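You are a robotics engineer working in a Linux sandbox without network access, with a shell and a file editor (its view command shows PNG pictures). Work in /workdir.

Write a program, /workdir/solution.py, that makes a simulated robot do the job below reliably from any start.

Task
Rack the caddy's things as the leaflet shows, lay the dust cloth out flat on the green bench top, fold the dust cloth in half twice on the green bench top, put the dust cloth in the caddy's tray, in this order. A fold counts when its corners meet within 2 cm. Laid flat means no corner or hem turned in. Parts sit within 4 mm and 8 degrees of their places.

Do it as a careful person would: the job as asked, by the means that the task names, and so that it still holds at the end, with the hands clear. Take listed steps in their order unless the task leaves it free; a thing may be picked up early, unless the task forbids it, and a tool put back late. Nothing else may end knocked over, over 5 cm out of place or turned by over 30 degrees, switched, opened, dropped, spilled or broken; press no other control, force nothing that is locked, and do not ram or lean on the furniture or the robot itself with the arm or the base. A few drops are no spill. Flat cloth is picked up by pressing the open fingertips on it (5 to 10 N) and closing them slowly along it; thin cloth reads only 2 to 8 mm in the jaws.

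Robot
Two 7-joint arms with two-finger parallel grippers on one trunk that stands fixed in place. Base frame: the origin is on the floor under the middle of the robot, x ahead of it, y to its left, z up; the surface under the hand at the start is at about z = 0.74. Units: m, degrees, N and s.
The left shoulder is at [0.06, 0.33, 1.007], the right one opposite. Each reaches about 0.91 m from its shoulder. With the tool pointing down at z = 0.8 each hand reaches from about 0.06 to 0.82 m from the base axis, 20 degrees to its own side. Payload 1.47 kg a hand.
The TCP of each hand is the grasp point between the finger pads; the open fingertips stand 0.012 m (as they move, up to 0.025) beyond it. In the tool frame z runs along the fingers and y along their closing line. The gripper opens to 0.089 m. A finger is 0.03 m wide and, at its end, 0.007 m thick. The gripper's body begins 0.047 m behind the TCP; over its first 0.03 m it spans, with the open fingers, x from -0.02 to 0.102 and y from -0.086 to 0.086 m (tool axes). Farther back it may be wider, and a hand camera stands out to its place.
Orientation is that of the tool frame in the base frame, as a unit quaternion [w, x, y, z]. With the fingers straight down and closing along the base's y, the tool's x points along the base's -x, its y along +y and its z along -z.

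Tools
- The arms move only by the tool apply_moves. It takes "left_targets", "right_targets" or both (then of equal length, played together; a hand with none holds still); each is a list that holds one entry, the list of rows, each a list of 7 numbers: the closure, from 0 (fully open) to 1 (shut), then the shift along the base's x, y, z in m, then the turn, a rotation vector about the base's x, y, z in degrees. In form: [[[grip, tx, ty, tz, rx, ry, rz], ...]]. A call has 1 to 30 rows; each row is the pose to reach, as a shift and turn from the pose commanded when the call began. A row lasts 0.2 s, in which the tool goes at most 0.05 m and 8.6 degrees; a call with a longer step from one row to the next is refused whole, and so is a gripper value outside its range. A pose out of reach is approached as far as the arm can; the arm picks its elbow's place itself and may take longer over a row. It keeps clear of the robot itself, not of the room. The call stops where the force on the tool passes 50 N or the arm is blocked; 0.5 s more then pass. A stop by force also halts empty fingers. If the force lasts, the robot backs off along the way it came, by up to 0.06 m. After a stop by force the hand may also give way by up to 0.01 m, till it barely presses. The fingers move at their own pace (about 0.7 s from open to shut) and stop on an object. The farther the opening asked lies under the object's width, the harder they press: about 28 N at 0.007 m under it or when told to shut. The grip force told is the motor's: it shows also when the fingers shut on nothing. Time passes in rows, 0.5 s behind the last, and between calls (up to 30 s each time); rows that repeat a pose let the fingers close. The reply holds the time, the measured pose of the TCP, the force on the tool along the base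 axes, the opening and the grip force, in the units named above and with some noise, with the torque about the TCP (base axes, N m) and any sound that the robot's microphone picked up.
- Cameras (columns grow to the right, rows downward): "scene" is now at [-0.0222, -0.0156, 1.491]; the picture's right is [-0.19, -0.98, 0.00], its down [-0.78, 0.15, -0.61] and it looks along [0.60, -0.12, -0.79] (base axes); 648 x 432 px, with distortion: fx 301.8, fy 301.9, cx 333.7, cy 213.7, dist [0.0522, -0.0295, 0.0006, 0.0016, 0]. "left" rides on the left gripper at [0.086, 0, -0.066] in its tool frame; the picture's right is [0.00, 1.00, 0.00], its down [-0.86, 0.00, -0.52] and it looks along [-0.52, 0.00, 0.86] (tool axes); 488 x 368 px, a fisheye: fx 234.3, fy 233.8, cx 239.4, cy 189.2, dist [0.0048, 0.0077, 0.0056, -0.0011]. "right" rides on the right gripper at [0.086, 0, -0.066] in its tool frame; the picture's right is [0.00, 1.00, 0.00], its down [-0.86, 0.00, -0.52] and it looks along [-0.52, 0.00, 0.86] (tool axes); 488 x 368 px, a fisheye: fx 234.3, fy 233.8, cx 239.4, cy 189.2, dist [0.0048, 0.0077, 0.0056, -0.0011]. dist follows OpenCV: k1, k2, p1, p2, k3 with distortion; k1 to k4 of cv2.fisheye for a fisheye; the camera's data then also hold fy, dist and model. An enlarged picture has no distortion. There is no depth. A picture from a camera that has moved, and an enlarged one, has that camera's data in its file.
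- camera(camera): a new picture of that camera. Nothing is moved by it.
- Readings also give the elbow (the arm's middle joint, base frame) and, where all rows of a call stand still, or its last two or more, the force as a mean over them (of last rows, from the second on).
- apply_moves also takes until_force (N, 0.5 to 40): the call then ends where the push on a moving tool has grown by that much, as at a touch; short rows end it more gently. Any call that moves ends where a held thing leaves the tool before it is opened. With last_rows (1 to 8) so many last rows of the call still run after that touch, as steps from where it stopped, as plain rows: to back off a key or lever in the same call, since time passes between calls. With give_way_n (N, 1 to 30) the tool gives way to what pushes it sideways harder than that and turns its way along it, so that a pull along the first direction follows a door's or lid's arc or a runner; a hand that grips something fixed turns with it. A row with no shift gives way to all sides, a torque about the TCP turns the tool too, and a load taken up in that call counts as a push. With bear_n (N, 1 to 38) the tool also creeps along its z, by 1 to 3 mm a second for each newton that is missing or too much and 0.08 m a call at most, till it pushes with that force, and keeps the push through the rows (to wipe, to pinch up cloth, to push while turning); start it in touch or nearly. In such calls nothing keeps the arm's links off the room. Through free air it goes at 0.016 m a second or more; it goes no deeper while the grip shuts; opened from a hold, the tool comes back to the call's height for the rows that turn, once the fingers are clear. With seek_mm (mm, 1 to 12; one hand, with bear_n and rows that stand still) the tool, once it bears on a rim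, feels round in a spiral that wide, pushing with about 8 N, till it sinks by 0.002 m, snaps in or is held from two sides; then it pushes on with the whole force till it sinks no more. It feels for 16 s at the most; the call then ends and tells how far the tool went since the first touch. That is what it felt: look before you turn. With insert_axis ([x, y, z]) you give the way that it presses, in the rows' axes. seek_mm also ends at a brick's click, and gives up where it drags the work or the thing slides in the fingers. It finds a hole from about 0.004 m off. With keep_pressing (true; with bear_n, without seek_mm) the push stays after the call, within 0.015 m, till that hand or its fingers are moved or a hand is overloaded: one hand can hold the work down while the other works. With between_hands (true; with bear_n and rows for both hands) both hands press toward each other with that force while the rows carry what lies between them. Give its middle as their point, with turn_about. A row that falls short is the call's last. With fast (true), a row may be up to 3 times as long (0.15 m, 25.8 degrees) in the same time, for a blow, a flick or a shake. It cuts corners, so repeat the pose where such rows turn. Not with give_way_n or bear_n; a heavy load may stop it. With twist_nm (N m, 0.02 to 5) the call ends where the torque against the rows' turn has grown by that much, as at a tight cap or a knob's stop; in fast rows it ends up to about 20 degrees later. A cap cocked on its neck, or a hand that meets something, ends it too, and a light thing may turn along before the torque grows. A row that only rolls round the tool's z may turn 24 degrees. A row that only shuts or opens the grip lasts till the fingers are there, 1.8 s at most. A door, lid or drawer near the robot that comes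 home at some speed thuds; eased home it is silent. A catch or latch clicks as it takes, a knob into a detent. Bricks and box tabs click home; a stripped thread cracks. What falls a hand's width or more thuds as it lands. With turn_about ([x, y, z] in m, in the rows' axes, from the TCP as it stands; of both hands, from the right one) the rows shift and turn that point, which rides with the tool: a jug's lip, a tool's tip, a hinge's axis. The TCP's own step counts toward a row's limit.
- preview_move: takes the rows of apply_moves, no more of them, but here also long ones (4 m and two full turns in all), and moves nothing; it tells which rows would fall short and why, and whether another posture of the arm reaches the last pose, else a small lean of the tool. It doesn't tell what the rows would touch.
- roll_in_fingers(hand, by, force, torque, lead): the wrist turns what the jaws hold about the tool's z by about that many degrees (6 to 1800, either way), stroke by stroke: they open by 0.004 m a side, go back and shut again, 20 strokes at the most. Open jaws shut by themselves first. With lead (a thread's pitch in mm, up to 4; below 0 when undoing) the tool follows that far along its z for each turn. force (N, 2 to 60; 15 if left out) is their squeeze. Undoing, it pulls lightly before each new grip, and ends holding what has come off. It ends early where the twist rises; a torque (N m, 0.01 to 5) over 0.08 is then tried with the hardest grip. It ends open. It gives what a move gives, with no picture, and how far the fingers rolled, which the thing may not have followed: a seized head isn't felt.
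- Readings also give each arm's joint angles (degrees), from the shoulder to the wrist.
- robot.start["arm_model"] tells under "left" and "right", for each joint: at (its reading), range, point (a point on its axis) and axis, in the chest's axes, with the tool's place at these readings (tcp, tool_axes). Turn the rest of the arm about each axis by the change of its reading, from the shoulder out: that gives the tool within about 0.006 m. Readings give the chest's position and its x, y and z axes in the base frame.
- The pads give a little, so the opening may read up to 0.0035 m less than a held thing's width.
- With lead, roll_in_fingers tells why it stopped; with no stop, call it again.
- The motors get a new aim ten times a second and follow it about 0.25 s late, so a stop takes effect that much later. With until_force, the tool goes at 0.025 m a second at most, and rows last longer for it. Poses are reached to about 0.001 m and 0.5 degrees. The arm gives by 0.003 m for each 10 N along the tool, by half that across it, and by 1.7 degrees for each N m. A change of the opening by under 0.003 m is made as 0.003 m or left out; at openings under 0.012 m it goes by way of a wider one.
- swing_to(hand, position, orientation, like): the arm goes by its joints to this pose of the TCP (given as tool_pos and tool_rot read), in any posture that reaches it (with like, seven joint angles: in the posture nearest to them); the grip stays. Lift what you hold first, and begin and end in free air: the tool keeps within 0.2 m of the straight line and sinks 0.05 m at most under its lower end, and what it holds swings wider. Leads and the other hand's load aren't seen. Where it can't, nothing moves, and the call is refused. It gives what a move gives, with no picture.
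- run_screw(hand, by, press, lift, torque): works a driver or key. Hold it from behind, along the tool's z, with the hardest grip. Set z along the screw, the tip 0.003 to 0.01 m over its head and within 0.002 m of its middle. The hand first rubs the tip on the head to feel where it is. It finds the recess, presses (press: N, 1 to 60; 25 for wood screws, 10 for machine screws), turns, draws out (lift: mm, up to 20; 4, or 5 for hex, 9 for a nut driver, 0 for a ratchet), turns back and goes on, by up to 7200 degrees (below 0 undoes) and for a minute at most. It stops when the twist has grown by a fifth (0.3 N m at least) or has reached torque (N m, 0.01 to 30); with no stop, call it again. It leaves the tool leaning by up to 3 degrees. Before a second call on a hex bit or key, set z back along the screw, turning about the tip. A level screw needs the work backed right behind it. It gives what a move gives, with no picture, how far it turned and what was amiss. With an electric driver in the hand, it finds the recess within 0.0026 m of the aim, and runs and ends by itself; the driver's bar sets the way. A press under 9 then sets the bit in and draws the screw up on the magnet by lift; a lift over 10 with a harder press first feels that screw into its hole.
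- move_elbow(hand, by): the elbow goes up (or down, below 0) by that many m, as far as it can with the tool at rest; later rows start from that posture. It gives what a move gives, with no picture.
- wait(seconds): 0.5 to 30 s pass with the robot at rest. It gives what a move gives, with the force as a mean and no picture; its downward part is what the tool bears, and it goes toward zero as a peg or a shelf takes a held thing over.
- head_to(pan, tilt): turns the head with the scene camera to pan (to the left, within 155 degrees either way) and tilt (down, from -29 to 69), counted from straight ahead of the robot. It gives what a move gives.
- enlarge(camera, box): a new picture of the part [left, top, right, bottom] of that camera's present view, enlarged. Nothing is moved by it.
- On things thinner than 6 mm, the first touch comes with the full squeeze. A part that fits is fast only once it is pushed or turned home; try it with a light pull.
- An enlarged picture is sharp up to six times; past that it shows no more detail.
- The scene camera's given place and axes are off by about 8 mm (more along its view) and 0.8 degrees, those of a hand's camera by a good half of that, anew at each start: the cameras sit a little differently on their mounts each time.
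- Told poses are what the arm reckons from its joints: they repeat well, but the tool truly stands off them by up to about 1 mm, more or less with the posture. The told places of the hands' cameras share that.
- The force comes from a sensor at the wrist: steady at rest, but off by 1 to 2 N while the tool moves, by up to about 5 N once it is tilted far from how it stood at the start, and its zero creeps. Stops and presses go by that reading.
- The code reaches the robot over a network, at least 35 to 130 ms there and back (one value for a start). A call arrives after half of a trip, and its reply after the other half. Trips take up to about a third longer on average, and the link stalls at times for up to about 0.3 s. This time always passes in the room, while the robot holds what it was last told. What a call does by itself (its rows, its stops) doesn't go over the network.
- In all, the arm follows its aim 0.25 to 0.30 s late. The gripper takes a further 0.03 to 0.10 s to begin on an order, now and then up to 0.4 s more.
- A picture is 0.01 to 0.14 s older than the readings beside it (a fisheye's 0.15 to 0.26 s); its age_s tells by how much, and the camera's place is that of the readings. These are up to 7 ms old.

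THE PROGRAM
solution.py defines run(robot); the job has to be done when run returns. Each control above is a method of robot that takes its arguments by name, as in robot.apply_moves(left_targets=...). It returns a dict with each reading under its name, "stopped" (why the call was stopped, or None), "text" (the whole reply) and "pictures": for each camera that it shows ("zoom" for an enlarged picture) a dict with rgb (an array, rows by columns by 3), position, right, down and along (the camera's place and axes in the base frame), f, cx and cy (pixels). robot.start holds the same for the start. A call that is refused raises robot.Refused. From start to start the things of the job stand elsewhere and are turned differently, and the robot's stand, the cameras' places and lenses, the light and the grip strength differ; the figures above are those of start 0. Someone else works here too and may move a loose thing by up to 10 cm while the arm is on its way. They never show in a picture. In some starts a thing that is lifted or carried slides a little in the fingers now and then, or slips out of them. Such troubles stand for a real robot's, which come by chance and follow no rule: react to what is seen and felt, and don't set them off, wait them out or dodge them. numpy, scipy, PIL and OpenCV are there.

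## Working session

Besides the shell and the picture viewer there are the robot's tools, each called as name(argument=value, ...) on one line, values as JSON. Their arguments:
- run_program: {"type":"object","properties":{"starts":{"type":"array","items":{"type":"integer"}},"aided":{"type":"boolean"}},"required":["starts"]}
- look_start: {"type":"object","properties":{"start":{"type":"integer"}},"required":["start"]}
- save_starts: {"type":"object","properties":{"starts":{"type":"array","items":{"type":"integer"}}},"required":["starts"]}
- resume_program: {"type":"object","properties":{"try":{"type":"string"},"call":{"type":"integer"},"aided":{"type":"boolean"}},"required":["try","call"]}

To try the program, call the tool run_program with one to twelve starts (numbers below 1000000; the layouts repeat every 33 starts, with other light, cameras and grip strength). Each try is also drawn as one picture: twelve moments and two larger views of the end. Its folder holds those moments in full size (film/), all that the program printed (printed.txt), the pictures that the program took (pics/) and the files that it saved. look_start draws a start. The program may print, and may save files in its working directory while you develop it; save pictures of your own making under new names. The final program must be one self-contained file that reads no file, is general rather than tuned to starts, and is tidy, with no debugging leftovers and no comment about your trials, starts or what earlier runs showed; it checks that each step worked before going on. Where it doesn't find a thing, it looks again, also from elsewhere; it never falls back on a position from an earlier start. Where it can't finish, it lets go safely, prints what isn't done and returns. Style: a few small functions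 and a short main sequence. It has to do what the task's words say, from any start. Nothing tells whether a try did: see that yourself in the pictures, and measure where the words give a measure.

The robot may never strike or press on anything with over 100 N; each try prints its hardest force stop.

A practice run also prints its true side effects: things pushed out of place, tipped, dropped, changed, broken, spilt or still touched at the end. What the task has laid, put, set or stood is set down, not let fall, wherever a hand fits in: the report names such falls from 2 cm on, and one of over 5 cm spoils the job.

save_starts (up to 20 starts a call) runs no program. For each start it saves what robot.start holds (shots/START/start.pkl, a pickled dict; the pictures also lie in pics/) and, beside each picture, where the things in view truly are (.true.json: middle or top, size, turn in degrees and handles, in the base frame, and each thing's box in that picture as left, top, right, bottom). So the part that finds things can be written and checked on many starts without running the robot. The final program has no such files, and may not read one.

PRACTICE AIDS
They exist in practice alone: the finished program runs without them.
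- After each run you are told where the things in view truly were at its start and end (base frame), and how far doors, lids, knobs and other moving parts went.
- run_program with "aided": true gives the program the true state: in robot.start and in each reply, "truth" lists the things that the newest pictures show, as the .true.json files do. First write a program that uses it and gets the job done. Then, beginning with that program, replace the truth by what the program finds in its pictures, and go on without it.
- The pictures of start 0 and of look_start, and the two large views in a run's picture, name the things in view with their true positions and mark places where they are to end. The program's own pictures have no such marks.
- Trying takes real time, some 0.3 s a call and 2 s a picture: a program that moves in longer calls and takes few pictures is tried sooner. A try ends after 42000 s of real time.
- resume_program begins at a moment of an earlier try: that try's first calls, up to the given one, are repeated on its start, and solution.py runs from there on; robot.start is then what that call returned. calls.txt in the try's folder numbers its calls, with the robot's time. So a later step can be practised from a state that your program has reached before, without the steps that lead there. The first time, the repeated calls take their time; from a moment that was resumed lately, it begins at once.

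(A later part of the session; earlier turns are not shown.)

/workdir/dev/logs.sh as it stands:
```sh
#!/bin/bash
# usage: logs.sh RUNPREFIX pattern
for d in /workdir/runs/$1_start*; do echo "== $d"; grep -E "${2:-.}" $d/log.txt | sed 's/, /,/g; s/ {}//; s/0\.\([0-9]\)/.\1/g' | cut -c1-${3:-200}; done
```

```bash
cd /workdir && cat dev/cl3.py && cat /tmp/m.py
```

```text
import os,sys
START=int(os.getcwd().split('start')[-1])
S=0.34
def U(v): v=np.array(v,float)[:2]; return v/np.linalg.norm(v)
def tip(p): return p[:3]+0.0245*rotation(p).apply([0,0,1])
def at_tip(p,xyz): q=p.copy(); q[:3]+=np.array(xyz)-tip(p); return q
def tip_pose(h,xy,z,ridge,w,lean=0,yaw=None,up=0.06):
    az=heading(np.array(xy)-SHOULDER[h]); yaw=wrap(ridge,az,180) if yaw is None else yaw
    way=unit(wrap(ridge,az,180))
    for a in range(lean,62,2):
        p=at_tip(pose(xy,0,yaw,a*way,w),[*xy,z+0.015*np.sin(np.radians(a))])
        if slack(h,P(p,dz=up))>0: break
    return p
def reach(h,xyz,yaw,lean=(0,0),w=0):
    way=unit(heading(np.array(xyz[:2])-SHOULDER[h]))
    for a in range(0,62,2):
        p=at_tip(pose((0,0),0,yaw,np.array(lean)+a*way,w),xyz)
        if slack(h,p)>0: break
    return p
def held(g,h): return g.now[h+'_gripper_width']>0.0006
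def touch(g,hands):
    for k in range(3):
        todo=[h for h in hands if k==0 or g.now[h+'_contact_force'][2]<1.0]
        if not todo or (k and len(hands)==1): return
        g.move(**{h:P(g.at(h),dz=-0.05) for h in todo},step=0.005,opts=dict(until_force=3))
        hands=todo
def pinch(g,force=7,gap=0.012,fix={},n=2,up=0.03,**ps):
    g.move(**{h:[leaned(h,P(p,dz=0.04)),P(p,dz=gap)] for h,p in ps.items()})
    touch(g,list(ps))
    g.move(**{h:g.at(h) for h in ps},hold=3,opts=dict(bear_n=force)); g.log('bear',ps); g.pinched={h:g.at(h) for h in ps}
    n=10 if fix else n; fs=list(np.linspace(0,0.72,n)[1:])+[1] if n>2 else [0.5,1]
    g.move(**{h:[P(g.at(h),dxy=fix.get(h,0)*p[6]/2*f,w=p[6]*(1-f)) for f in fs] for h,p in ps.items()},hold=3 if fix else 1,opts=dict(bear_n=force)); g.log('shut',ps)
    g.move(**{h:P(g.at(h),dz=up,w=0) for h in ps},step=0.015); g.log('lift',ps)
    return [h for h in ps if not held(g,h)]
def grab(g,make,hands=SIDE,gap=0.012,force=7,**kw):
    todo=list(hands)
    for k in range(3):
        ps={h:make(h,k) for h in todo}
        if k: g.move(**{h:P(g.at(h),w=ps[h][6]) for h in todo})
        todo=pinch(g,gap=gap,force=force+3*k,**kw,**ps)
        if not todo: return
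        print('MISSED',todo,k)
        for h in todo: g.call('camera',camera=h)
    raise Abort('no grip')
def ground(p,uv,z):
    d=p['along']+np.outer((uv[:,0]-p['cx'])/p['f'],p['right'])+np.outer((uv[:,1]-p['cy'])/p.get('fy',p['f']),p['down'])
    return (p['position']+d*((z-p['position'][2])/d[:,2:]))[:,:2]
def look(g,c,tag,r=0.2):
    g.move(**{h:leaned(h,P(g.at(h),dz=0.05)) for h in SIDE if g.at(h)[2]<0.9} or {'right':g.at('right')})
    g.move(left=pose((0.36,0.47),1.0,np.clip(g.at('left')[3],-90,90),width=0.05),right=leaned('right',pose((c[0]-0.05,c[1]),1.07,0,(12,0)),0),step=0.048,turn=8.3)
    p=g.call('enlarge',camera='right',box=[60,40,420,280])['pictures']['zoom']; g.pic={k:np.array(v) if isinstance(v,list) else v for k,v in p.items()}
    return g.cloth(tag)
def outline(g,z):
    a=cv2.GaussianBlur(g.pic['rgb'].astype(np.float32),(0,0),1.0)+1; m=((a[...,0]/a[...,1]>1.35)&(a[...,2]/a[...,0]<0.40)).astype(np.uint8)
    m=cv2.morphologyEx(m,cv2.MORPH_OPEN,np.ones((5,5))); c=max(cv2.findContours(m,cv2.RETR_EXTERNAL,cv2.CHAIN_APPROX_NONE)[0],key=cv2.contourArea)[:,0]
    return ground(g.pic,c.astype(float),z)+g.off
def sides(o,a):
    (cx,cy),_,t=cv2.minAreaRect((o*1000).astype(np.float32)); a=unit(wrap(t,heading(a),90)); n=np.array([a[1],-a[0]]); c=np.array([cx,cy])/1000
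    u,v=(o-c)@a,(o-c)@n; mu,mv=np.ptp(u)/2,np.ptp(v)/2
    e=[np.median(u[(abs(v)<0.6*mv)&(u*s>0)]) for s in(-1,1)]; f=[np.median(v[(abs(u)<0.6*mu)&(v*s>0)]) for s in(-1,1)]
    return c+a*np.mean(e)+n*np.mean(f),a,n,e[1]-e[0],f[1]-f[0]
def spreadof(C): return round(1000*max(np.linalg.norm(p[:2]-q[:2]) for p in C for q in C))
def aside(g,hands=SIDE):
    def way(h):
        p=g.at(h); e=pose((0.36,0.47*SIDE[h]),1.0,p[3],width=0.04); e[3]=np.clip(e[3],-120,120)
        return [leaned(h,P(p,dz=0.05)),e]
    g.move(**{h:way(h) for h in hands},step=0.048,turn=8.3)
def goto(g,**ps):
    g.move(**{h:[leaned(h,P(p,z=0.88))] for h,p in ps.items()},step=0.048,turn=8.3)
def corner_pose(h,C,k,other,mode,w,k_try=0,z=0.742,ins=0.0,lean=0,yaw=None):
    a=U(C[(k+1)%4]-C[k]);b=U(C[(k-1)%4]-C[k])
    if (k+1)%4!=other: a,b=b,a
    e=ins+0.006*k_try; w=w+0.008*k_try
    da,db,ridge={'perp':(w/2+0.006+e,0.013+e,heading(b)),'par':(0.012+e,w/2+0.006+e,heading(a)),'diag':(w/2+0.004+e,w/2+0.004+e,heading(a+b))}[mode]
    return tip_pose(h,C[k,:2]+da*a+db*b,z,ridge,w,lean=lean,yaw=None if yaw is None else wrap(ridge,yaw,180))
def spread(g,along,way,yc,x0,release,tag):
    turn=wrap(90-heading(along)); yaw={h:g.at(h)[3]+turn for h in SIDE}; ln={h:np.zeros(2) for h in SIDE}
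    d=np.linalg.norm(tip(g.at('left'))-tip(g.at('right')))/2-0.004
    def B(x,z,half,lean=0): return {h:reach(h,[x,yc+SIDE[h]*half,z],yaw[h],(lean,0)) for h in SIDE}
    g.move(**{h:reach(h,[*tip(g.at(h))[:2],0.93],g.at(h)[3],g.at(h)[4:6]) for h in SIDE},step=0.035)
    xh=max(x0-0.04,0.24) if way==1 else 0.52
    m=(tip(g.at('left'))+tip(g.at('right')))/2; m[:2]=0.7*m[:2]+0.3*np.array([xh,yc]); m[2]=1.09; al=unit(heading(along)+turn*0.4)
    g.move(**{h:[reach(h,m+SIDE[h]*d*np.r_[al,0],yaw[h]-0.6*turn),B(xh,1.10,max(d,0.10))[h]] for h in SIDE},step=0.04);g.log('hang')
    if not all(held(g,h) for h in SIDE): raise Abort('lost')
    g.move(**B(xh,1.10,0.17),step=0.005,opts=dict(until_force=2));g.log('taut')
    half=min(0.165,(tip(g.at('left'))[1]-tip(g.at('right'))[1])/2-0.003)
    xe=x0+0.015
    if way==-1: pts=[(xe+0.31,1.05,0),(xe+0.265,1.005,0),(xe+0.035,0.775,0),(xe+0.005,0.76,0),(xe,0.752,0)]
    else: pts=[(xh,1.08,0),(xh,0.95,0),(x0+0.12,0.81,10),(x0+0.305,0.765,25),(x0+0.33,0.754,25)]
    g.move(**B(*pts[0][:2],half,pts[0][2]),step=0.035,hold=1)
    g.move(**{h:[B(x,z,half,l)[h] for x,z,l in pts[1:]] for h in SIDE},step=0.025);g.log('laid');g.cloth('laid')
    if release=='open':
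        g.move(**{h:P(g.at(h),w=0.04,dz=0.003) for h in SIDE},hold=1)
    else:
        g.move(**{h:g.at(h) for h in SIDE},hold=3,opts=dict(bear_n=4))
        d={}
        for h in SIDE:
            p=g.at(h);n=unit(p[3]+90);n*=np.sign(n@np.array([way,SIDE[h]]));d[h]=[P(p,dxy=n*release/2*f,w=release*f) for f in(0.35,0.7,1)]
        g.move(**d,opts=dict(bear_n=4));g.log('unpinch')
    return look(g,[x0+0.17,yc,0.74],tag)
def from_tray(g,pair,modes,w,yc,x0):
    C=np.array(g.thing('dust cloth')['own_corners']);k=dict(zip(SIDE,pair));o=dict(zip(SIDE,pair[::-1]))
    def make(h,t): return corner_pose(h,C,k[h],o[h],modes[h[0]],w,t,z=0.7465,ins=0.008 if k[h]==2 else 0.002,lean=30 if h=='right' and (pair[0]==3 or modes['r']=='par') else 0,
        yaw=(-80 if pair[0]==3 else 45) if h=='left' else None)
    for h in('right','left'): g.swing(h,leaned(h,P(make(h,0),z=0.9)))
    grab(g,make,gap=0.03)
    return spread(g,C[pair[0]]-C[pair[1]],1 if pair[0]==3 else -1,yc,x0,'open','lay1')
def relay(g,C,mode,w,release,yc,x0,way,tag):
    best=None
    for k in range(4):
        i,j=k,(k+1)%4
        if C[i,1]<C[j,1]: i,j=j,i
        L=np.linalg.norm(C[i,:2]-C[j,:2]); m=(C[i]+C[j])/2; wy=1 if m[0]>C[:,0].mean() else -1
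        sc=min(L,0.285)-5*max(0,max(C[i,2],C[j,2])-0.745)+0.05*way*(m[0]-C[:,0].mean())/0.15
        if best is None or sc>best[0]: best=(sc,i,j,L)
    _,i,j,L=best; al=U(C[i]-C[j]); body=C.mean(0)[:2]-(C[i]+C[j])[:2]/2; wy=1 if body@np.array([al[1],-al[0]])<0 else -1
    print('relay',i,j,round(L,3),wy); k=dict(left=i,right=j);o=dict(left=j,right=i)
    n=np.array([al[1],-al[0]])*-wy; D=C.copy()
    for a,b in((i,j),(j,i)):
        r=[q for q in((a+1)%4,(a-1)%4) if q!=b][0]; D[r,:2]=C[a,:2]+0.3*n
    def make(h,t): return corner_pose(h,D,k[h],o[h],mode,w,t,lean=24 if wy==1 and mode!='par' else 0,yaw=90*SIDE[h] if mode=='par' else None)
    goto(g,**{h:make(h,0) for h in SIDE}); grab(g,make,force=9,fix={h:-SIDE[h]*al*1.1 for h in SIDE})
    return spread(g,al,wy,yc,x0,release,tag),wy
def order(C):
    C=C[:,:2];c=C.mean(0);a=np.array([heading(p-c) for p in C])
    return [C[np.argmin(abs(wrap(a-t)))] for t in(135,-135,-45,45)]  # near-left near-right far-right far-left
def lay(g,hands,d,hang,end,stroke,drag=0.04,pic=False):
    t={h:tip(g.at(h))[:2] for h in hands};p0={h:g.at(h) for h in hands};m=np.mean(list(t.values()),0); shift=end-d*(hang+drag)-m
    def K(s,z,f=1): return {h:reach(h,[*(t[h]+f*shift+d*s),0.74+z],p0[h][3],p0[h][4:6]) for h in hands}
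    g.move(**K(0,hang+0.025,0),step=0.02);g.log('up',hands)
    if pic: g.zoom([*m,0.83],0.15)
    g.move(**{h:[K(*k)[h] for k in[(0,hang+0.015),(0.04,hang-0.02),(hang+drag-0.03,0.035),(hang+drag,0.012)]] for h in hands},step=0.02,turn=6);g.log('down',hands)
    g.move(**{h:P(g.at(h),w=0.024) for h in hands},hold=1)
    g.move(**{h:[leaned(h,P(g.at(h),dz=0.008)),leaned(h,P(g.at(h),dxy=d*stroke,dz=0.012)),leaned(h,P(g.at(h),dxy=d*stroke,dz=0.05))] for h in hands},step=0.012)
def fold1(g,C,c,way,w,stroke):
    Q=order(C);m=dict(left=(Q[0]+Q[3])/2,right=(Q[1]+Q[2])/2);a=U(m['left']-m['right']);d=np.array([a[1],-a[0]])*way
    def make(h,t): return tip_pose(h,m[h]-SIDE[h]*a*(0.025+0.01*t),0.742,heading(a),w+0.01*t,yaw=wrap(heading(a*SIDE[h]),90*SIDE[h]))
    goto(g,**{h:make(h,0) for h in SIDE});grab(g,make);lay(g,SIDE,d,0.17-w/2,(m['left']+m['right'])/2+d*(0.07-w/2),stroke)
    C=look(g,c,'fold1'); s=C[np.argsort(C[:,1])]; print('RESULT fold1',spreadof(s[:2]),spreadof(s[2:])); return C
def tipz(w): return np.interp(w,[0,.02,.035,.05,.07,.089],[.0241,.025,.0245,.0228,.0184,.012])
def unpinch(g,h,w,force=5,fix=0):
    g.move(**{h:g.at(h)},hold=3,opts=dict(bear_n=force)); q=g.at(h)
    g.move(**{h:[P(q,dxy=-fix*w/2*f,w=min(w*f,OPEN)) for f in(0.25,0.5,0.75,1.0)]},opts=dict(bear_n=force)); g.move(**{h:P(g.at(h),dz=0.05)})
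def squeeze(g,p,force,n,fix=0):
    h='right'; g.move(right=[P(p,dz=0.04),P(p,dz=0.012)]); touch(g,[h]); g.move(right=g.at(h),hold=3,opts=dict(bear_n=force)); q=g.at(h); w=p[6]
    ws=list(np.linspace(w,0.013,n+1)[1:])+[0]
    g.move(right=[P(q,dxy=fix*(w-v)/2,dz=tipz(v)-tipz(w) if n>3 else 0,w=v) for v in ws],hold=3,opts=dict(bear_n=force)); g.log('shut',[h])
    return g.now['right_gripper_width']
def fold2(g,c,tries,release):
    m,a,n,la,ln=sides(outline(g,0.746),unit(90)); print('strip',m.round(3),round(heading(a),1),round(la,3),round(ln,3))
    goto(g,right=tip_pose('right',m,0.745,heading(n),tries[0][0]))
    for w,force,n_ in tries:
        p=tip_pose('right',m,0.745,heading(n),w); got=squeeze(g,p,force,n_)
        g.move(right=P(g.at('right'),dz=0.02),step=0.01); print('PINCH2',w,force,n_,got,g.now['right_gripper_width']); g.zoom([*m,0.76],0.11)
        if 0.0031<g.now['right_gripper_width']<0.0075: break
        g.move(right=P(g.at('right'),dz=-0.018),step=0.01); unpinch(g,'right',w)
    else: raise Abort('no two layers')
    lay1(g,-a,0.17-w/2,m-a*(0.01-w/2),release,w/2)
    if release=='stay': return a
    C=look(g,c,'fold2'); print('RESULT fold2',spreadof(C),g.thing('dust cloth')['lies_open']); return a
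def lay1(g,d,hang,end,release,ridge,drag=0.04):
    h='right'; p0=g.at(h); t=tip(p0)[:2]; s0=end-d*(hang+drag)
    K=lambda xy,z: reach(h,[*xy,0.74+z],p0[3])
    g.move(right=K(t,hang+0.025),step=0.02,turn=6);g.log('up',[h]); g.zoom([*t,0.83],0.14)
    g.move(right=[K(s0+d*s,z) for s,z in[(0,hang+0.015),(0.04,hang-0.02),(hang+drag-0.03,0.035),(hang+drag,0.012)]],step=0.02,turn=6); g.zoom([*end,0.76],0.09); g.cloth('down')
    if release=='stay':
        g.move(right=P(g.at(h),w=OPEN),hold=4); g.zoom([*end,0.76],0.09); C=g.cloth('stay'); print('RESULT fold2',spreadof(C)); return
    g.move(right=P(g.at(h),w=0.03),hold=1)
    g.move(right=[P(g.at(h),dz=0.008),P(g.at(h),dxy=d*release,dz=0.012),P(g.at(h),dxy=d*release,dz=0.06)],step=0.012); g.zoom([*end,0.76],0.09)
def nose(N,a,n,tilt,w):
    t=np.radians(tilt); z=np.r_[a*np.sin(t),-np.cos(t)]; y=np.r_[a*np.cos(t),np.sin(t)]; c=np.array(N)+y*w/2-z*tipz(w)
    return pose(c,c[2],heading(n),a*tilt,w)
def carry(g,c,a,kind,**k):
    h='right'
    if kind=='again':
        e=tip(g.at(h))[:2]; g.move(right=[P(g.at(h),dz=-0.008),P(g.at(h),dz=-0.008,w=0.04),P(g.at(h),dz=0.004,w=0)],hold=1); hang=0.14
    else:
        m,a,n,la,ln=sides(outline(g,0.75),a); print('packet',m.round(3),round(heading(a),1),round(la,3),round(ln,3)); e=m-a*la/2; hang=0.15
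    if kind=='scoop':
        t=42; z=0.74+0.007*np.sin(np.radians(t))+0.001; w=k['w']; Q=lambda s,dz,w=w: nose([*(e+a*s),z+dz],a,n,t,w)
        g.move(right=[Q(-0.02,0.08),Q(-0.02,0.012)],step=0.045,turn=8); touch(g,[h]); z+=g.at(h)[2]-Q(0,0)[2]+0.0012; print('nose z',z)
        if k.get('pin'):
            p=at_tip(pose((0,0),0,0,-a*15,0),[*(e+a*0.11),0.75]); g.move(left=[P(p,dz=0.08),P(p,dz=0.02)],step=0.045); touch(g,['left'])
        g.move(right=Q(-0.02,0)); g.move(right=Q(k['go'],k.get('rise',0)),step=k['step'],hold=1); g.zoom([*e,0.76],0.07)
        g.move(right=[Q(k['go'],k.get('rise',0)+0.004*f,w*(1-f)) for f in(0.25,0.5,0.7,1)],hold=2); g.zoom([*e,0.76],0.07)
        if k.get('pin'): g.move(left=[P(g.at('left'),dz=0.05),pose((0.36,0.47),1.0,0,width=0.05)],step=0.048)
    if kind=='wide':
        p=tip_pose(h,e+a*k['at'],0.75,heading(n),OPEN); goto(g,right=p); squeeze(g,p,k['force'],k['n'],a*k['fix']); g.zoom([*e,0.76],0.09); hang=0.17-k['at']-0.04
    print('GRIP',kind,g.now['right_gripper_width'])
    if not held(g,h): raise Abort('no grip')
    if kind=='wide' and k['at']>0.06:
        p=g.at(h); g.move(right=P(p,dz=0.10),step=0.02); g.zoom([*m,0.80],0.12); g.move(right=[P(p,dz=0.05),P(p,dz=0.03,dxy=-a*0.03),P(p,dz=0.004,dxy=-a*0.01)],step=0.01); unpinch(g,h,OPEN)
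    else: lay1(g,-a,hang,e,0.03,0)
    C=look(g,c,'carry'); print('RESULT carry',spreadof(C),g.thing('dust cloth')['lies_open']); return a,spreadof(C)
R=[(0.05,10,2),(0.089,10,8),(0.05,5,2),(0.05,10,2)]
V={6:([(0.089,7,3)]+R,0.05,[('scoop',dict(w=0.05,go=0.022,step=0.004)),('wide',dict(at=0.085,force=7,n=3,fix=0))]),
   10:([(0.089,10,3)]+R,0.0,[('scoop',dict(w=0.05,go=0.022,step=0.004,pin=1)),('scoop',dict(w=0.05,go=0.03,step=0.004,rise=0.008))]),
   14:([(0.089,5,12)]+R,0.05,[('wide',dict(at=0.085,force=10,n=3,fix=0)),('scoop',dict(w=0.05,go=0.022,step=0.004,pin=1))]),
   21:([(0.089,7,12)]+R,0.0,[('scoop',dict(w=0.06,go=0.028,step=0.049)),('wide',dict(at=0.035,force=7,n=12,fix=1))]),
   19:([(0.085,4,3)]+R,'stay',[('again',{}),('scoop',dict(w=0.06,go=0.028,step=0.049))]),
   28:([(0.089,14,12)]+R,0.05,[('wide',dict(at=0.035,force=7,n=12,fix=1)),('scoop',dict(w=0.05,go=0.035,step=0.004,pin=1))])}
def run(robot):
    if '/runs/' in os.getcwd(): sys.stdout=open('log.txt','w',buffering=1)
    g=Rig(robot); f2,rel,cs=V[START]; g.off=np.zeros(2)
    for h in SIDE: g.park(h)
    g.call('head_to',pan=0,tilt=50); g.scene=g.call('camera',camera='scene')['pictures']['scene']
    x0=g.thing('green bench top')['top'][0]-0.32; yc={6:0.02,10:-0.05,14:-0.04,21:0,19:-0.01,28:0.02}[START]; c=[x0+0.17,yc,0.74]
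    try:
        C=from_tray(g,(1,2),dict(l='par',r='par'),0.045,yc,x0); way=1
        for k in range(3):
            C,wy=relay(g,C,'perp',0.05,0.055,yc,x0,way,f'lay{k+2}'); way=-wy
            if g.thing('dust cloth')['lies_open']>0.93: break
        else: return
        g.off=C.mean(0)[:2]-sides(outline(g,0.742),unit(90))[0]; print('off',g.off)
        fold1(g,C,c,1,0.05,0.03)
        a=fold2(g,c,f2,rel)
        for kind,k in cs:
            a,e=carry(g,c,a,kind,**k)
            if e>60: break
    except Abort as e: print('ABORT',e); g.log('abort'); g.call('camera',camera='scene')
```

run_program(starts=[6,10,14,21,19,28], aided=true)

```text
start 6: the program ran to its end; ended at 196 s after 102 calls; force stops 0; side effects: none; picture: runs/012_start6/film.png
truly, at the start (base frame, m): blue tester pot middle [0.44, -0.435, 0.774], turned -36.0 degrees; green tester pot middle [0.525, -0.317, 0.774], turned -36.0 degrees; red tester pot middle [0.644, -0.402, 0.774], turned -36.0 degrees; roller sleeve middle [0.601, -0.461, 0.796], turned -126.0 degrees; roller sleeve middle [0.559, -0.52, 0.796], turned -126.0 degrees; yellow edging tape middle [0.565, -0.386, 0.758], turned -126.0 degrees; purple edging tape middle [0.518, -0.451, 0.758], turned -126.0 degrees; sanding sponge middle [0.483, -0.376, 0.783], turned 144.0 degrees; dust cloth middle [0.55, 0.362, 0.757], its own corners [[0.678, 0.452, 0.745], [0.469, 0.479, 0.745], [0.412, 0.283, 0.755], [0.636, 0.247, 0.745]], 43% lying open; green bench top top [0.671, -0.02, 0.74], turned -90.0 degrees; caddy's tray top [0.542, -0.419, 0.746], turned -126.0 degrees; paint caddy middle [0.588, -0.452, 0.775], turned -126.0 degrees; leaflet middle [0.83, -0.012, 0.873], turned -91.0 degrees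; cloth tray middle [0.55, 0.36, 0.748], turned -98.0 degrees
truly, at the end (base frame, m): blue tester pot middle [0.44, -0.435, 0.774], turned -36.0 degrees; green tester pot middle [0.525, -0.317, 0.774], turned -36.0 degrees; red tester pot middle [0.644, -0.402, 0.774], turned -36.0 degrees; roller sleeve middle [0.601, -0.461, 0.796], turned -126.0 degrees; roller sleeve middle [0.559, -0.52, 0.796], turned -126.0 degrees; yellow edging tape middle [0.565, -0.386, 0.758], turned -126.0 degrees; purple edging tape middle [0.518, -0.451, 0.758], turned -126.0 degrees; sanding sponge middle [0.483, -0.376, 0.783], turned 144.0 degrees; dust cloth middle [0.513, 0.104, 0.752], its own corners [[0.436, 0.158, 0.742], [0.428, 0.126, 0.745], [0.442, 0.155, 0.742], [0.448, 0.144, 0.748]], 16% lying open; green bench top top [0.671, -0.02, 0.74], turned -90.0 degrees; caddy's tray top [0.542, -0.419, 0.746], turned -126.0 degrees; cloth tray middle [0.55, 0.36, 0.748], turned -98.0 degrees; leaflet middle [0.83, -0.012, 0.873], turned -91.0 degrees

start 10: the program ran to its end; ended at 205 s after 105 calls; force stops 0; side effects: none; picture: runs/012_start10/film.png
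truly, at the start (base frame, m): blue tester pot middle [0.452, -0.516, 0.774], turned -1.0 degrees; green tester pot middle [0.454, -0.37, 0.774], turned -1.0 degrees; red tester pot middle [0.6, -0.372, 0.774], turned -1.0 degrees; roller sleeve middle [0.599, -0.445, 0.796], turned -91.0 degrees; roller sleeve middle [0.598, -0.518, 0.796], turned -91.0 degrees; yellow edging tape middle [0.527, -0.404, 0.758], turned -91.0 degrees; purple edging tape middle [0.526, -0.484, 0.758], turned -91.0 degrees; sanding sponge middle [0.453, -0.443, 0.783], turned 179.0 degrees; dust cloth middle [0.587, 0.28, 0.757], its own corners [[0.711, 0.376, 0.745], [0.501, 0.393, 0.745], [0.452, 0.195, 0.755], [0.678, 0.169, 0.745]], 42% lying open; green bench top top [0.721, -0.02, 0.74], turned -90.0 degrees; caddy's tray top [0.526, -0.444, 0.746], turned -91.0 degrees; paint caddy middle [0.583, -0.445, 0.775], turned -91.0 degrees; cloth tray middle [0.587, 0.278, 0.748], turned -96.0 degrees; leaflet middle [0.862, -0.042, 0.873], turned -93.0 degrees
truly, at the end (base frame, m): blue tester pot middle [0.452, -0.516, 0.774], turned -1.0 degrees; green tester pot middle [0.454, -0.37, 0.774], turned -1.0 degrees; red tester pot middle [0.6, -0.372, 0.774], turned -1.0 degrees; roller sleeve middle [0.599, -0.445, 0.796], turned -91.0 degrees; roller sleeve middle [0.598, -0.518, 0.796], turned -91.0 degrees; yellow edging tape middle [0.527, -0.404, 0.758], turned -91.0 degrees; purple edging tape middle [0.526, -0.484, 0.758], turned -91.0 degrees; sanding sponge middle [0.453, -0.443, 0.783], turned 179.0 degrees; dust cloth middle [0.562, -0.003, 0.746], its own corners [[0.475, 0.072, 0.741], [0.48, 0.073, 0.748], [0.485, 0.026, 0.742], [0.495, 0.032, 0.741]], 24%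 lying open; green bench top top [0.721, -0.02, 0.74], turned -90.0 degrees; caddy's tray top [0.526, -0.444, 0.746], turned -91.0 degrees; cloth tray middle [0.587, 0.278, 0.748], turned -96.0 degrees; leaflet middle [0.862, -0.042, 0.873], turned -93.0 degrees

start 14: the program ran to its end; ended at 160 s after 82 calls; force stops 0; side effects: none; picture: runs/012_start14/film.png
truly, at the start (base frame, m): blue tester pot middle [0.634, -0.598, 0.774], turned 94.0 degrees; green tester pot middle [0.488, -0.608, 0.774], turned 94.0 degrees; red tester pot middle [0.478, -0.462, 0.774], turned 94.0 degrees; roller sleeve middle [0.551, -0.457, 0.796], turned 4.0 degrees; roller sleeve middle [0.624, -0.452, 0.796], turned 4.0 degrees; yellow edging tape middle [0.516, -0.533, 0.758], turned 4.0 degrees; purple edging tape middle [0.596, -0.527, 0.758], turned 4.0 degrees; sanding sponge middle [0.561, -0.603, 0.783], turned -86.0 degrees; dust cloth middle [0.44, 0.288, 0.757], its own corners [[0.544, 0.405, 0.745], [0.335, 0.383, 0.745], [0.323, 0.18, 0.755], [0.551, 0.196, 0.745]], 43% lying open; green bench top top [0.571, 0.03, 0.74], turned -90.0 degrees; caddy's tray top [0.556, -0.53, 0.746], turned 4.0 degrees; leaflet middle [0.72, 0.08, 0.873], turned -94.0 degrees; cloth tray middle [0.441, 0.286, 0.748], turned -85.0 degrees; paint caddy middle [0.552, -0.473, 0.775], turned 4.0 degrees
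truly, at the end (base frame, m): blue tester pot middle [0.634, -0.598, 0.774], turned 94.0 degrees; green tester pot middle [0.488, -0.608, 0.774], turned 94.0 degrees; red tester pot middle [0.478, -0.462, 0.774], turned 94.0 degrees; roller sleeve middle [0.551, -0.457, 0.796], turned 4.0 degrees; roller sleeve middle [0.624, -0.452, 0.796], turned 4.0 degrees; yellow edging tape middle [0.516, -0.533, 0.758], turned 4.0 degrees; purple edging tape middle [0.596, -0.527, 0.758], turned 4.0 degrees; sanding sponge middle [0.561, -0.603, 0.783], turned -86.0 degrees; dust cloth middle [0.426, 0.071, 0.754], its own corners [[0.372, 0.124, 0.746], [0.343, 0.089, 0.766], [0.354, 0.071, 0.741], [0.368, 0.141, 0.748]], 20% lying open; green bench top top [0.571, 0.03, 0.74], turned -90.0 degrees; caddy's tray top [0.556, -0.53, 0.746], turned 4.0 degrees; cloth tray middle [0.441, 0.286, 0.748], turned -85.0 degrees; leaflet middle [0.72, 0.08, 0.873], turned -94.0 degrees

start 21: the program ran to its end; ended at 190 s after 102 calls; force stops 0; side effects: none; picture: runs/012_start21/film.png
truly, at the start (base frame, m): blue tester pot middle [0.635, -0.641, 0.774], turned 32.0 degrees; green tester pot middle [0.556, -0.518, 0.774], turned 32.0 degrees; red tester pot middle [0.68, -0.44, 0.774], turned 32.0 degrees; roller sleeve middle [0.719, -0.501, 0.796], turned -58.0 degrees; roller sleeve middle [0.758, -0.563, 0.796], turned -58.0 degrees; yellow edging tape middle [0.636, -0.506, 0.758], turned -58.0 degrees; purple edging tape middle [0.679, -0.574, 0.758], turned -58.0 degrees; sanding sponge middle [0.595, -0.579, 0.783], turned -148.0 degrees; dust cloth middle [0.609, 0.321, 0.757], its own corners [[0.723, 0.427, 0.745], [0.513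, 0.425, 0.745], [0.482, 0.224, 0.755], [0.71, 0.219, 0.745]], 42% lying open; green bench top top [0.771, -0.02, 0.74], turned -90.0 degrees; caddy's tray top [0.657, -0.54, 0.746], turned -58.0 degrees
truly, at the end (base frame, m): blue tester pot middle [0.635, -0.641, 0.774], turned 32.0 degrees; green tester pot middle [0.556, -0.518, 0.774], turned 32.0 degrees; red tester pot middle [0.68, -0.44, 0.774], turned 32.0 degrees; roller sleeve middle [0.719, -0.501, 0.796], turned -58.0 degrees; roller sleeve middle [0.758, -0.563, 0.796], turned -58.0 degrees; yellow edging tape middle [0.636, -0.506, 0.758], turned -58.0 degrees; purple edging tape middle [0.679, -0.574, 0.758], turned -58.0 degrees; sanding sponge middle [0.595, -0.579, 0.783], turned -148.0 degrees; dust cloth middle [0.598, 0.004, 0.751], its own corners [[0.526, 0.083, 0.742], [0.519, 0.077, 0.753], [0.534, 0.061, 0.744], [0.536, 0.082, 0.743]], 24% lying open; green bench top top [0.771, -0.02, 0.74], turned -90.0 degrees; caddy's tray top [0.657, -0.54, 0.746], turned -58.0 degrees; cloth tray middle [0.609, 0.319, 0.748], turned -91.0 degrees; leaflet middle [0.919, -0.005, 0.873], turned -89.0 degrees

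start 19: the program ran to its end; ended at 191 s after 91 calls; force stops 0; side effects: none; picture: runs/012_start19/film.png
truly, at the start (base frame, m): blue tester pot middle [0.523, -0.328, 0.774], turned -118.0 degrees; green tester pot middle [0.652, -0.396, 0.774], turned -118.0 degrees; red tester pot middle [0.584, -0.525, 0.774], turned -118.0 degrees; roller sleeve middle [0.52, -0.491, 0.796], turned 152.0 degrees; roller sleeve middle [0.455, -0.457, 0.796], turned 152.0 degrees; yellow edging tape middle [0.589, -0.445, 0.758], turned 152.0 degrees; purple edging tape middle [0.518, -0.408, 0.758], turned 152.0 degrees; sanding sponge middle [0.588, -0.362, 0.783], turned 62.0 degrees; dust cloth middle [0.611, 0.321, 0.757], its own corners [[0.735, 0.415, 0.745], [0.525, 0.434, 0.745], [0.475, 0.236, 0.755], [0.701, 0.208, 0.745]], 43% lying open; green bench top top [0.771, -0.02, 0.74], turned -90.0 degrees; caddy's tray top [0.554, -0.426, 0.746], turned 152.0 degrees; paint caddy middle [0.527, -0.477, 0.775], turned 152.0 degrees
truly, at the end (base frame, m): blue tester pot middle [0.523, -0.328, 0.774], turned -118.0 degrees; green tester pot middle [0.652, -0.396, 0.774], turned -118.0 degrees; red tester pot middle [0.584, -0.525, 0.774], turned -118.0 degrees; roller sleeve middle [0.52, -0.491, 0.796], turned 152.0 degrees; roller sleeve middle [0.455, -0.457, 0.796], turned 152.0 degrees; yellow edging tape middle [0.589, -0.445, 0.758], turned 152.0 degrees; purple edging tape middle [0.518, -0.408, 0.758], turned 152.0 degrees; sanding sponge middle [0.588, -0.362, 0.783], turned 62.0 degrees; dust cloth middle [0.61, 0.058, 0.746], its own corners [[0.538, 0.159, 0.741], [0.533, 0.134, 0.742], [0.56, 0.151, 0.741],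 [0.558, 0.151, 0.743]], 28% lying open; green bench top top [0.771, -0.02, 0.74], turned -90.0 degrees; caddy's tray top [0.554, -0.426, 0.746], turned 152.0 degrees; cloth tray middle [0.611, 0.318, 0.748], turned -96.0 degrees; leaflet middle [0.896, -0.064, 0.873], turned -88.0 degrees

start 28: the program ran to its end; ended at 204 s after 105 calls; force stops 0; side effects: none; picture: runs/012_start28/film.png
truly, at the start (base frame, m): blue tester pot middle [0.708, -0.55, 0.774], turned 101.0 degrees; green tester pot middle [0.565, -0.579, 0.774], turned 101.0 degrees; red tester pot middle [0.536, -0.435, 0.774], turned 101.0 degrees; roller sleeve middle [0.608, -0.421, 0.796], turned 11.0 degrees; roller sleeve middle [0.68, -0.407, 0.796], turned 11.0 degrees; yellow edging tape middle [0.583, -0.501, 0.758], turned 11.0 degrees; purple edging tape middle [0.662, -0.485, 0.758], turned 11.0 degrees; sanding sponge middle [0.637, -0.564, 0.783], turned -79.0 degrees; dust cloth middle [0.626, 0.422, 0.757], its own corners [[0.735, 0.534, 0.745], [0.525, 0.522, 0.745], [0.504, 0.319, 0.755], [0.732, 0.325, 0.745]], 43% lying open; green bench top top [0.721, 0.08, 0.74], turned -90.0 degrees; caddy's tray top [0.622, -0.493, 0.746], turned 11.0 degrees
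truly, at the end (base frame, m): blue tester pot middle [0.708, -0.55, 0.774], turned 101.0 degrees; green tester pot middle [0.565, -0.579, 0.774], turned 101.0 degrees; red tester pot middle [0.536, -0.435, 0.774], turned 101.0 degrees; roller sleeve middle [0.608, -0.421, 0.796], turned 11.0 degrees; roller sleeve middle [0.68, -0.407, 0.796], turned 11.0 degrees; yellow edging tape middle [0.583, -0.501, 0.758], turned 11.0 degrees; purple edging tape middle [0.662, -0.485, 0.758], turned 11.0 degrees; sanding sponge middle [0.637, -0.564, 0.783], turned -79.0 degrees; dust cloth middle [0.555, -0.004, 0.752], its own corners [[0.482, 0.088, 0.741], [0.46, 0.037, 0.741], [0.495, 0.08, 0.741], [0.492, 0.081, 0.742]], 24% lying open; green bench top top [0.721, 0.08, 0.74], turned -90.0 degrees; caddy's tray top [0.622, -0.493, 0.746], turned 11.0 degrees; cloth tray middle [0.626, 0.42, 0.748], turned -88.0 degrees; leaflet middle [0.862, 0.08, 0.873], turned -98.0 degrees
```

```bash
cd /workdir && dev/logs.sh 012 '^(lay[0-9]|MISS|ABORT|RESULT|PINCH2|GRIP|nose)' 170
```

```text
== /workdir/runs/012_start10
lay1 cloth [[.707,.104,.741],[.405,.098,.741],[.385,-.225,.708],[.697,-.236,.741]] .773 .94
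lay2 cloth [[.749,.117,.744],[.412,.113,.741],[.419,-.226,.741],[.747,-.214,.741]] .752 .99
RESULT fold1 10 8
PINCH2 .089 10 3 .0032 .0032
RESULT fold2 35 .28
nose z .745128032820144
GRIP scoop .0068
RESULT carry 49 .24
nose z .745128032820144
GRIP scoop .0036
RESULT carry 47 .24
== /workdir/runs/012_start14
lay1 cloth [[.558,.108,.741],[.261,.109,.741],[.216,-.197,.708],[.536,-.231,.741]] .774 .91
lay2 cloth [[.597,.122,.742],[.262,.12,.741],[.269,-.219,.741],[.598,-.192,.747]] .753 .99
RESULT fold1 9 10
PINCH2 .089 5 12 .0068 .006
RESULT fold2 29 .27
GRIP wide .0104
RESULT carry 71 .2
== /workdir/runs/012_start19
lay1 cloth [[.757,.137,.741],[.43,.146,.716],[.429,-.18,.696],[.734,-.203,.741]] .746 .92
lay2 cloth [[.793,.145,.75],[.462,.156,.741],[.459,-.183,.741],[.793,-.172,.741]] .756 .98
RESULT fold1 8 7
PINCH2 .085 4 3 .0036 .0036
RESULT fold2 17
GRIP again .0032
RESULT carry 41 .27
nose z .7455172984043998
GRIP scoop .0048
RESULT carry 32 .28
== /workdir/runs/012_start21
lay1 cloth [[.758,.16,.741],[.424,.14,.722],[.426,-.17,.718],[.755,-.18,.741]] .773 .95
lay2 cloth [[.798,.168,.742],[.462,.165,.741],[.462,-.175,.741],[.795,-.166,.741]] .746 1.0
RESULT fold1 8 7
PINCH2 .089 7 12 .0043 .0043
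RESULT fold2 24 .26
nose z .7454172984043999
GRIP scoop .0029
RESULT carry 21 .27
GRIP wide .0075
RESULT carry 23 .24
== /workdir/runs/012_start28
lay1 cloth [[.708,.182,.741],[.397,.166,.741],[.368,-.143,.725],[.692,-.159,.743]] .77 .89
lay2 cloth [[.744,.182,.741],[.411,.175,.741],[.424,-.164,.741],[.739,-.121,.741]] .763 .98
RESULT fold1 23 24
PINCH2 .089 14 12 .004 .004
RESULT fold2 60 .28
GRIP wide .0076
RESULT carry 52 .24
nose z .744928032820144
GRIP scoop .0068
RESULT carry 56 .24
== /workdir/runs/012_start6
lay1 cloth [[.657,.174,.741],[.327,.159,.72],[.318,-.142,.714],[.644,-.167,.741]] .767 .93
lay2 cloth [[.697,.192,.742],[.36,.178,.741],[.368,-.159,.741],[.701,-.137,.741]] .75 1.0
RESULT fold1 10 12
PINCH2 .089 7 3 .0077 .0044
RESULT fold2 20 .27
nose z .7442280328201439
GRIP scoop .0056
RESULT carry 33 .28
GRIP wide .0124
RESULT carry 33 .16
```

```bash
cd /workdir && cat dev/sheet.py && ls runs/012_start21/pics && python3 dev/sheet.py 012 9 0.33 3:
```

```text
import sys,glob
sys.path.insert(0,'/workdir/dev')
from cam import *
rows=[];n=int(sys.argv[2]);s=float(sys.argv[3]);sel=sys.argv[4] if len(sys.argv)>4 else ':'
for d in sorted(glob.glob('/workdir/runs/'+sys.argv[1]+'*')):
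    fs=eval(f"sorted(glob.glob(d+'/pics/*zoom.png'))[{sel}]")[:n];r=[]
    for f in fs:
        i=cv2.imread(f);k=s*648/i.shape[1];k=min(k,s*432/i.shape[0]);i=cv2.resize(i,None,fx=k,fy=k,interpolation=cv2.INTER_AREA);cv2.putText(i,d.split('start')[-1]+':'+f.split('/')[-1][:3],(3,14),0,0.45,(0,255,255),1);r.append(i)
    rows+=r+[np.zeros((1,1,3),np.uint8)]*(n-len(r))
cv2.imwrite('/tmp/a.png',tile(rows,n))
000_left.json
000_left.png
000_right.json
000_right.png
000_scene.json
000_scene.png
005_scene.json
005_scene.png
028_zoom.json
028_zoom.png
052_zoom.json
052_zoom.png
070_zoom.json
070_zoom.png
078_zoom.json
078_zoom.png
081_zoom.json
081_zoom.png
083_zoom.json
083_zoom.png
087_zoom.json
087_zoom.png
090_zoom.json
090_zoom.png
096_zoom.json
096_zoom.png
098_zoom.json
098_zoom.png
101_zoom.json
101_zoom.png
103_zoom.json
103_zoom.png
107_zoom.json
107_zoom.png
110_zoom.json
110_zoom.png
117_zoom.json
117_zoom.png
119_zoom.json
119_zoom.png
122_zoom.json
122_zoom.png
125_zoom.json
125_zoom.png
128_zoom.json
128_zoom.png
```

View /tmp/a.png

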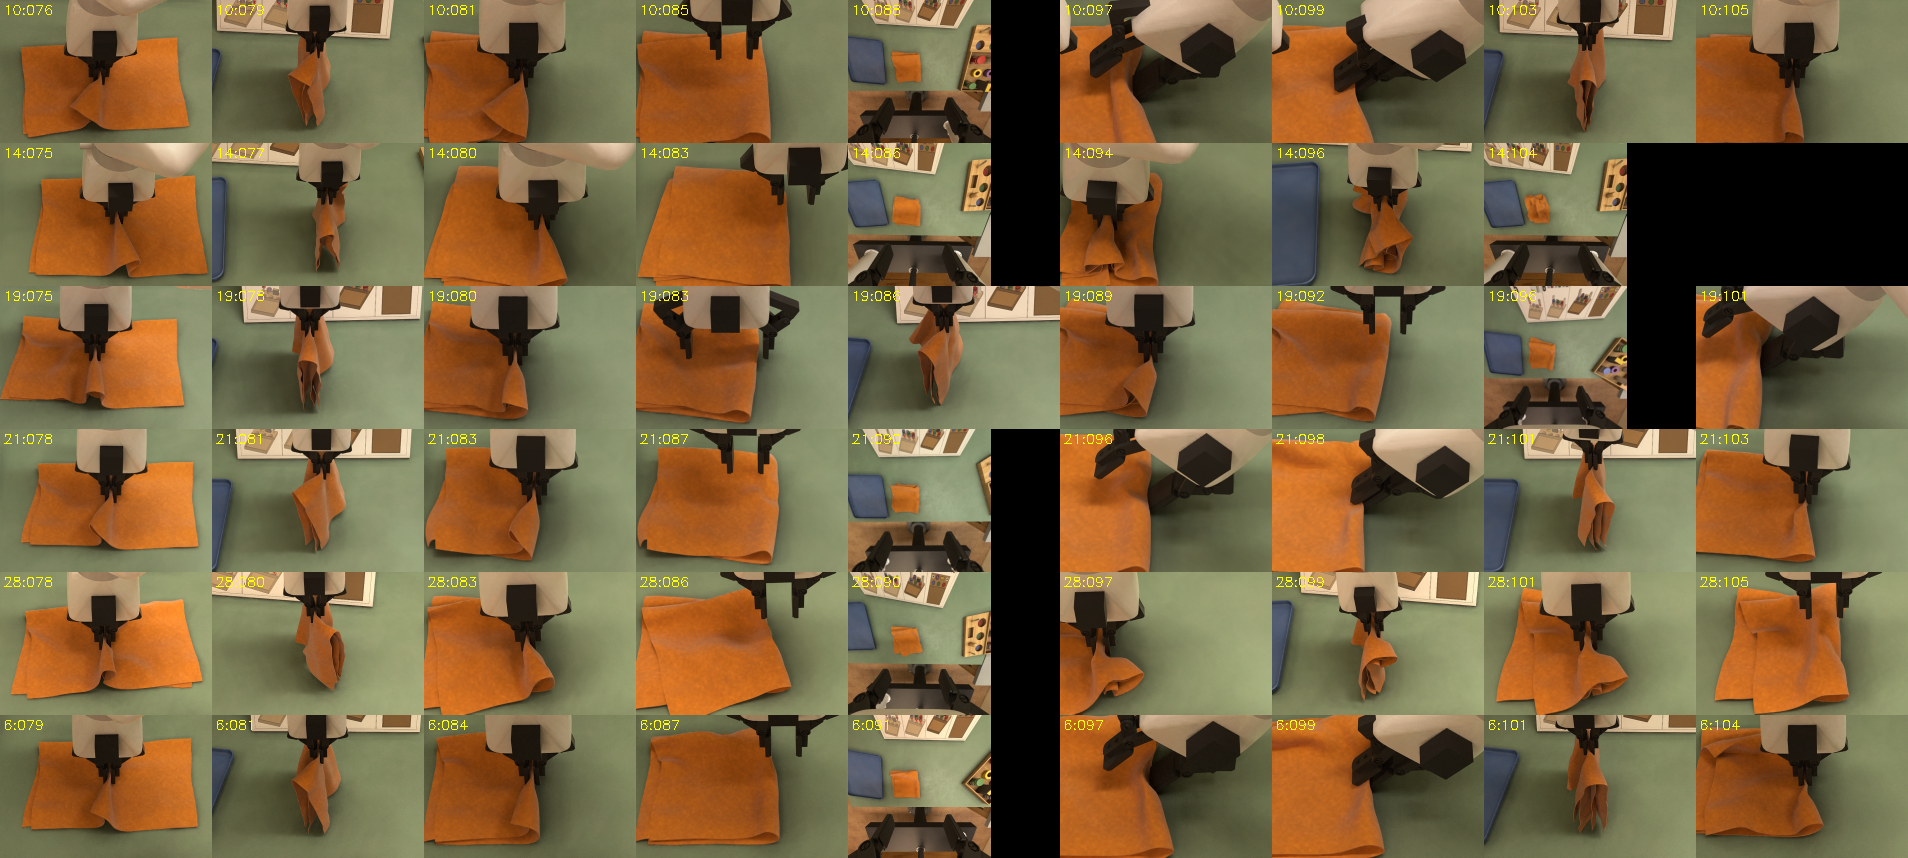

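```bash
cd /workdir && dev/logs.sh 012 '^(strip|fold1|fold2|down cloth|stay|carry|packet|off)' 170
```

```text
== /workdir/runs/012_start10
off [-.00036927  .00671095]
fold1 cloth [[.482,.121,.741],[.476,.115,.742],[.479,-.224,.741],[.487,-.218,.741]] .758 .51
strip [ .562 -.05 ] 91.2 .334 .167
down cloth [[.458,.093,.741],[.464,.094,.743],[.481,.105,.741],[.491,.107,.744]] .792 .22
fold2 cloth [[.458,.095,.741],[.464,.096,.743],[.481,.105,.741],[.491,.107,.744]] .768 .28
packet [.563 .028] 91.9 .164 .172
down cloth [[.471,.079,.741],[.473,.075,.744],[.484,.032,.741],[.495,.041,.741]] .774 .23
carry cloth [[.47,.079,.741],[.473,.075,.744],[.484,.032,.741],[.495,.041,.741]] .765 .24
packet [.565 .006] 88.7 .148 .168
down cloth [[.475,.074,.741],[.48,.074,.748],[.485,.028,.743],[.495,.033,.741]] .769 .23
carry cloth [[.475,.072,.741],[.48,.073,.748],[.485,.026,.742],[.495,.032,.741]] .764 .24
== /workdir/runs/012_start14
off [.01263863 .00364783]
fold1 cloth [[.33,.127,.741],[.324,.119,.742],[.329,-.218,.742],[.335,-.211,.741]] .758 .51
strip [ .416 -.04 ] 9.3 .335 .167
down cloth [[.342,.142,.741],[.344,.129,.745],[.327,.116,.741],[.337,.119,.743]] .787 .23
fold2 cloth [[.344,.139,.741],[.344,.114,.746],[.327,.116,.741],[.337,.119,.743]] .776 .27
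packet [.42  .044] 86.2 .172 .164
carry cloth [[.372,.124,.746],[.343,.089,.766],[.354,.071,.741],[.368,.141,.748]] .797 .2
== /workdir/runs/012_start19
off [.01353009 .00011862]
fold1 cloth [[.527,.16,.741],[.523,.154,.741],[.522,-.184,.743],[.525,-.177,.741]] .757 .53
strip [ .608 -.012] 9.3 .325 .161
down cloth [[.534,.162,.741],[.543,.156,.744],[.535,.145,.741],[.541,.149,.741]] .792 .22
stay cloth [[.534,.162,.741],[.543,.156,.744],[.535,.145,.741],[.541,.149,.741]] .784 .26
down cloth [[.522,.158,.741],[.542,.156,.743],[.558,.168,.741],[.561,.17,.742]] .794 .24
carry cloth [[.523,.156,.741],[.542,.154,.743],[.558,.166,.741],[.562,.167,.742]] .774 .27
packet [.62  .076] 82.1 .157 .162
down cloth [[.538,.159,.741],[.533,.134,.742],[.56,.15,.741],[.558,.151,.743]] .779 .25
carry cloth [[.538,.159,.741],[.533,.134,.742],[.56,.151,.741],[.558,.151,.743]] .772 .28
== /workdir/runs/012_start21
off [ .01167111 -.00012885]
fold1 cloth [[.53,.172,.741],[.526,.166,.742],[.523,-.174,.743],[.527,-.167,.741]] .757 .52
strip [ .611 -0.   ] 89.6 .336 .167
down cloth [[.535,.165,.746],[.523,.153,.757],[.541,.143,.741],[.547,.156,.743]] .79 .21
fold2 cloth [[.535,.165,.746],[.523,.154,.757],[.541,.143,.741],[.547,.156,.743]] .776 .26
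packet [.616 .083] 85.0 .168 .166
down cloth [[.543,.167,.741],[.529,.151,.741],[.539,.15,.741],[.538,.15,.743]] .775 .26
carry cloth [[.543,.167,.741],[.529,.151,.741],[.539,.15,.741],[.537,.15,.743]] .772 .27
packet [.614 .073] 82.3 .167 .167
down cloth [[.527,.08,.743],[.521,.076,.754],[.535,.058,.744],[.537,.079,.743]] .798 .18
carry cloth [[.526,.083,.742],[.519,.077,.753],[.534,.061,.744],[.536,.082,.743]] .782 .24
== /workdir/runs/012_start28
off [.00544826 .00291291]
fold1 cloth [[.482,.188,.741],[.471,.167,.741],[.493,-.171,.741],[.482,-.151,.741]] .768 .52
strip [.564 .016] 9.9 .333 .163
down cloth [[.472,.183,.741],[.46,.151,.741],[.491,.164,.741],[.476,.164,.741]] .788 .24
fold2 cloth [[.472,.184,.741],[.451,.128,.741],[.491,.166,.741],[.476,.165,.741]] .78 .28
packet [.561 .105] 91.3 .166 .166
down cloth [[.484,.133,.741],[.463,.083,.741],[.495,.12,.741],[.487,.12,.742]] .799 .2
carry cloth [[.485,.125,.741],[.465,.077,.741],[.496,.113,.741],[.488,.112,.742]] .788 .24
packet [.563 .052] 85.2 .132 .171
down cloth [[.482,.089,.742],[.457,.039,.741],[.495,.08,.741],[.492,.082,.742]] .802 .2
carry cloth [[.482,.088,.741],[.46,.037,.741],[.495,.08,.741],[.492,.081,.742]] .786 .24
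== /workdir/runs/012_start6
off [.00888837 .00750187]
fold1 cloth [[.429,.192,.741],[.423,.182,.742],[.428,-.156,.743],[.432,-.147,.741]] .758 .53
strip [.513 .022] 9.8 .336 .165
down cloth [[.421,.192,.741],[.419,.175,.746],[.419,.174,.741],[.428,.176,.743]] .789 .23
fold2 cloth [[.422,.192,.741],[.421,.172,.746],[.419,.174,.741],[.428,.176,.743]] .775 .27
packet [.512 .109] 9.7 .168 .164
down cloth [[.435,.182,.741],[.429,.147,.745],[.434,.163,.741],[.444,.16,.743]] .778 .26
carry cloth [[.435,.182,.741],[.429,.15,.744],[.434,.164,.741],[.444,.161,.743]] .779 .28
packet [.521 .097] 87.0 .164 .168
carry cloth [[.436,.158,.742],[.428,.126,.745],[.442,.155,.742],[.448,.144,.748]] .796 .16
```

```bash
cd /workdir && python3 - <<'E'
import sys,glob,json
sys.path.insert(0,'dev')
from cam import *
import inspect
print(inspect.getsource(load)); print(inspect.getsource(ortho)); print(inspect.getsource(tile))
E
```

```text
def load(path):
    path=path[:-4] if path.endswith('.png') else path
    p=json.load(open(path+'.json'))
    for k in('position','right','down','along','dist'):
        if k in p:p[k]=np.array(p[k])
    p['rgb']=cv2.imread(path+'.png')[:,:,::-1].copy();return p

def ortho(p,x0,x1,y0,y1,z,res):
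    X,Y=np.meshgrid(np.arange(x1,x0,-res),np.arange(y1,y0,-res),indexing='ij')
    u=project(p,np.stack([X,Y,np.full_like(X,z)],-1)).astype(np.float32)
    return cv2.remap(p['rgb'],u[...,0],u[...,1],cv2.INTER_LINEAR)

def tile(ims,n):
    h=max(i.shape[0] for i in ims);w=max(i.shape[1] for i in ims)
    o=np.zeros((-(-len(ims)//n)*h,n*w,3),np.uint8)
    for k,i in enumerate(ims):
        if i.ndim==2:i=np.dstack([i]*3)
        o[k//n*h:k//n*h+i.shape[0],k%n*w:k%n*w+i.shape[1]]=i
    return o
```

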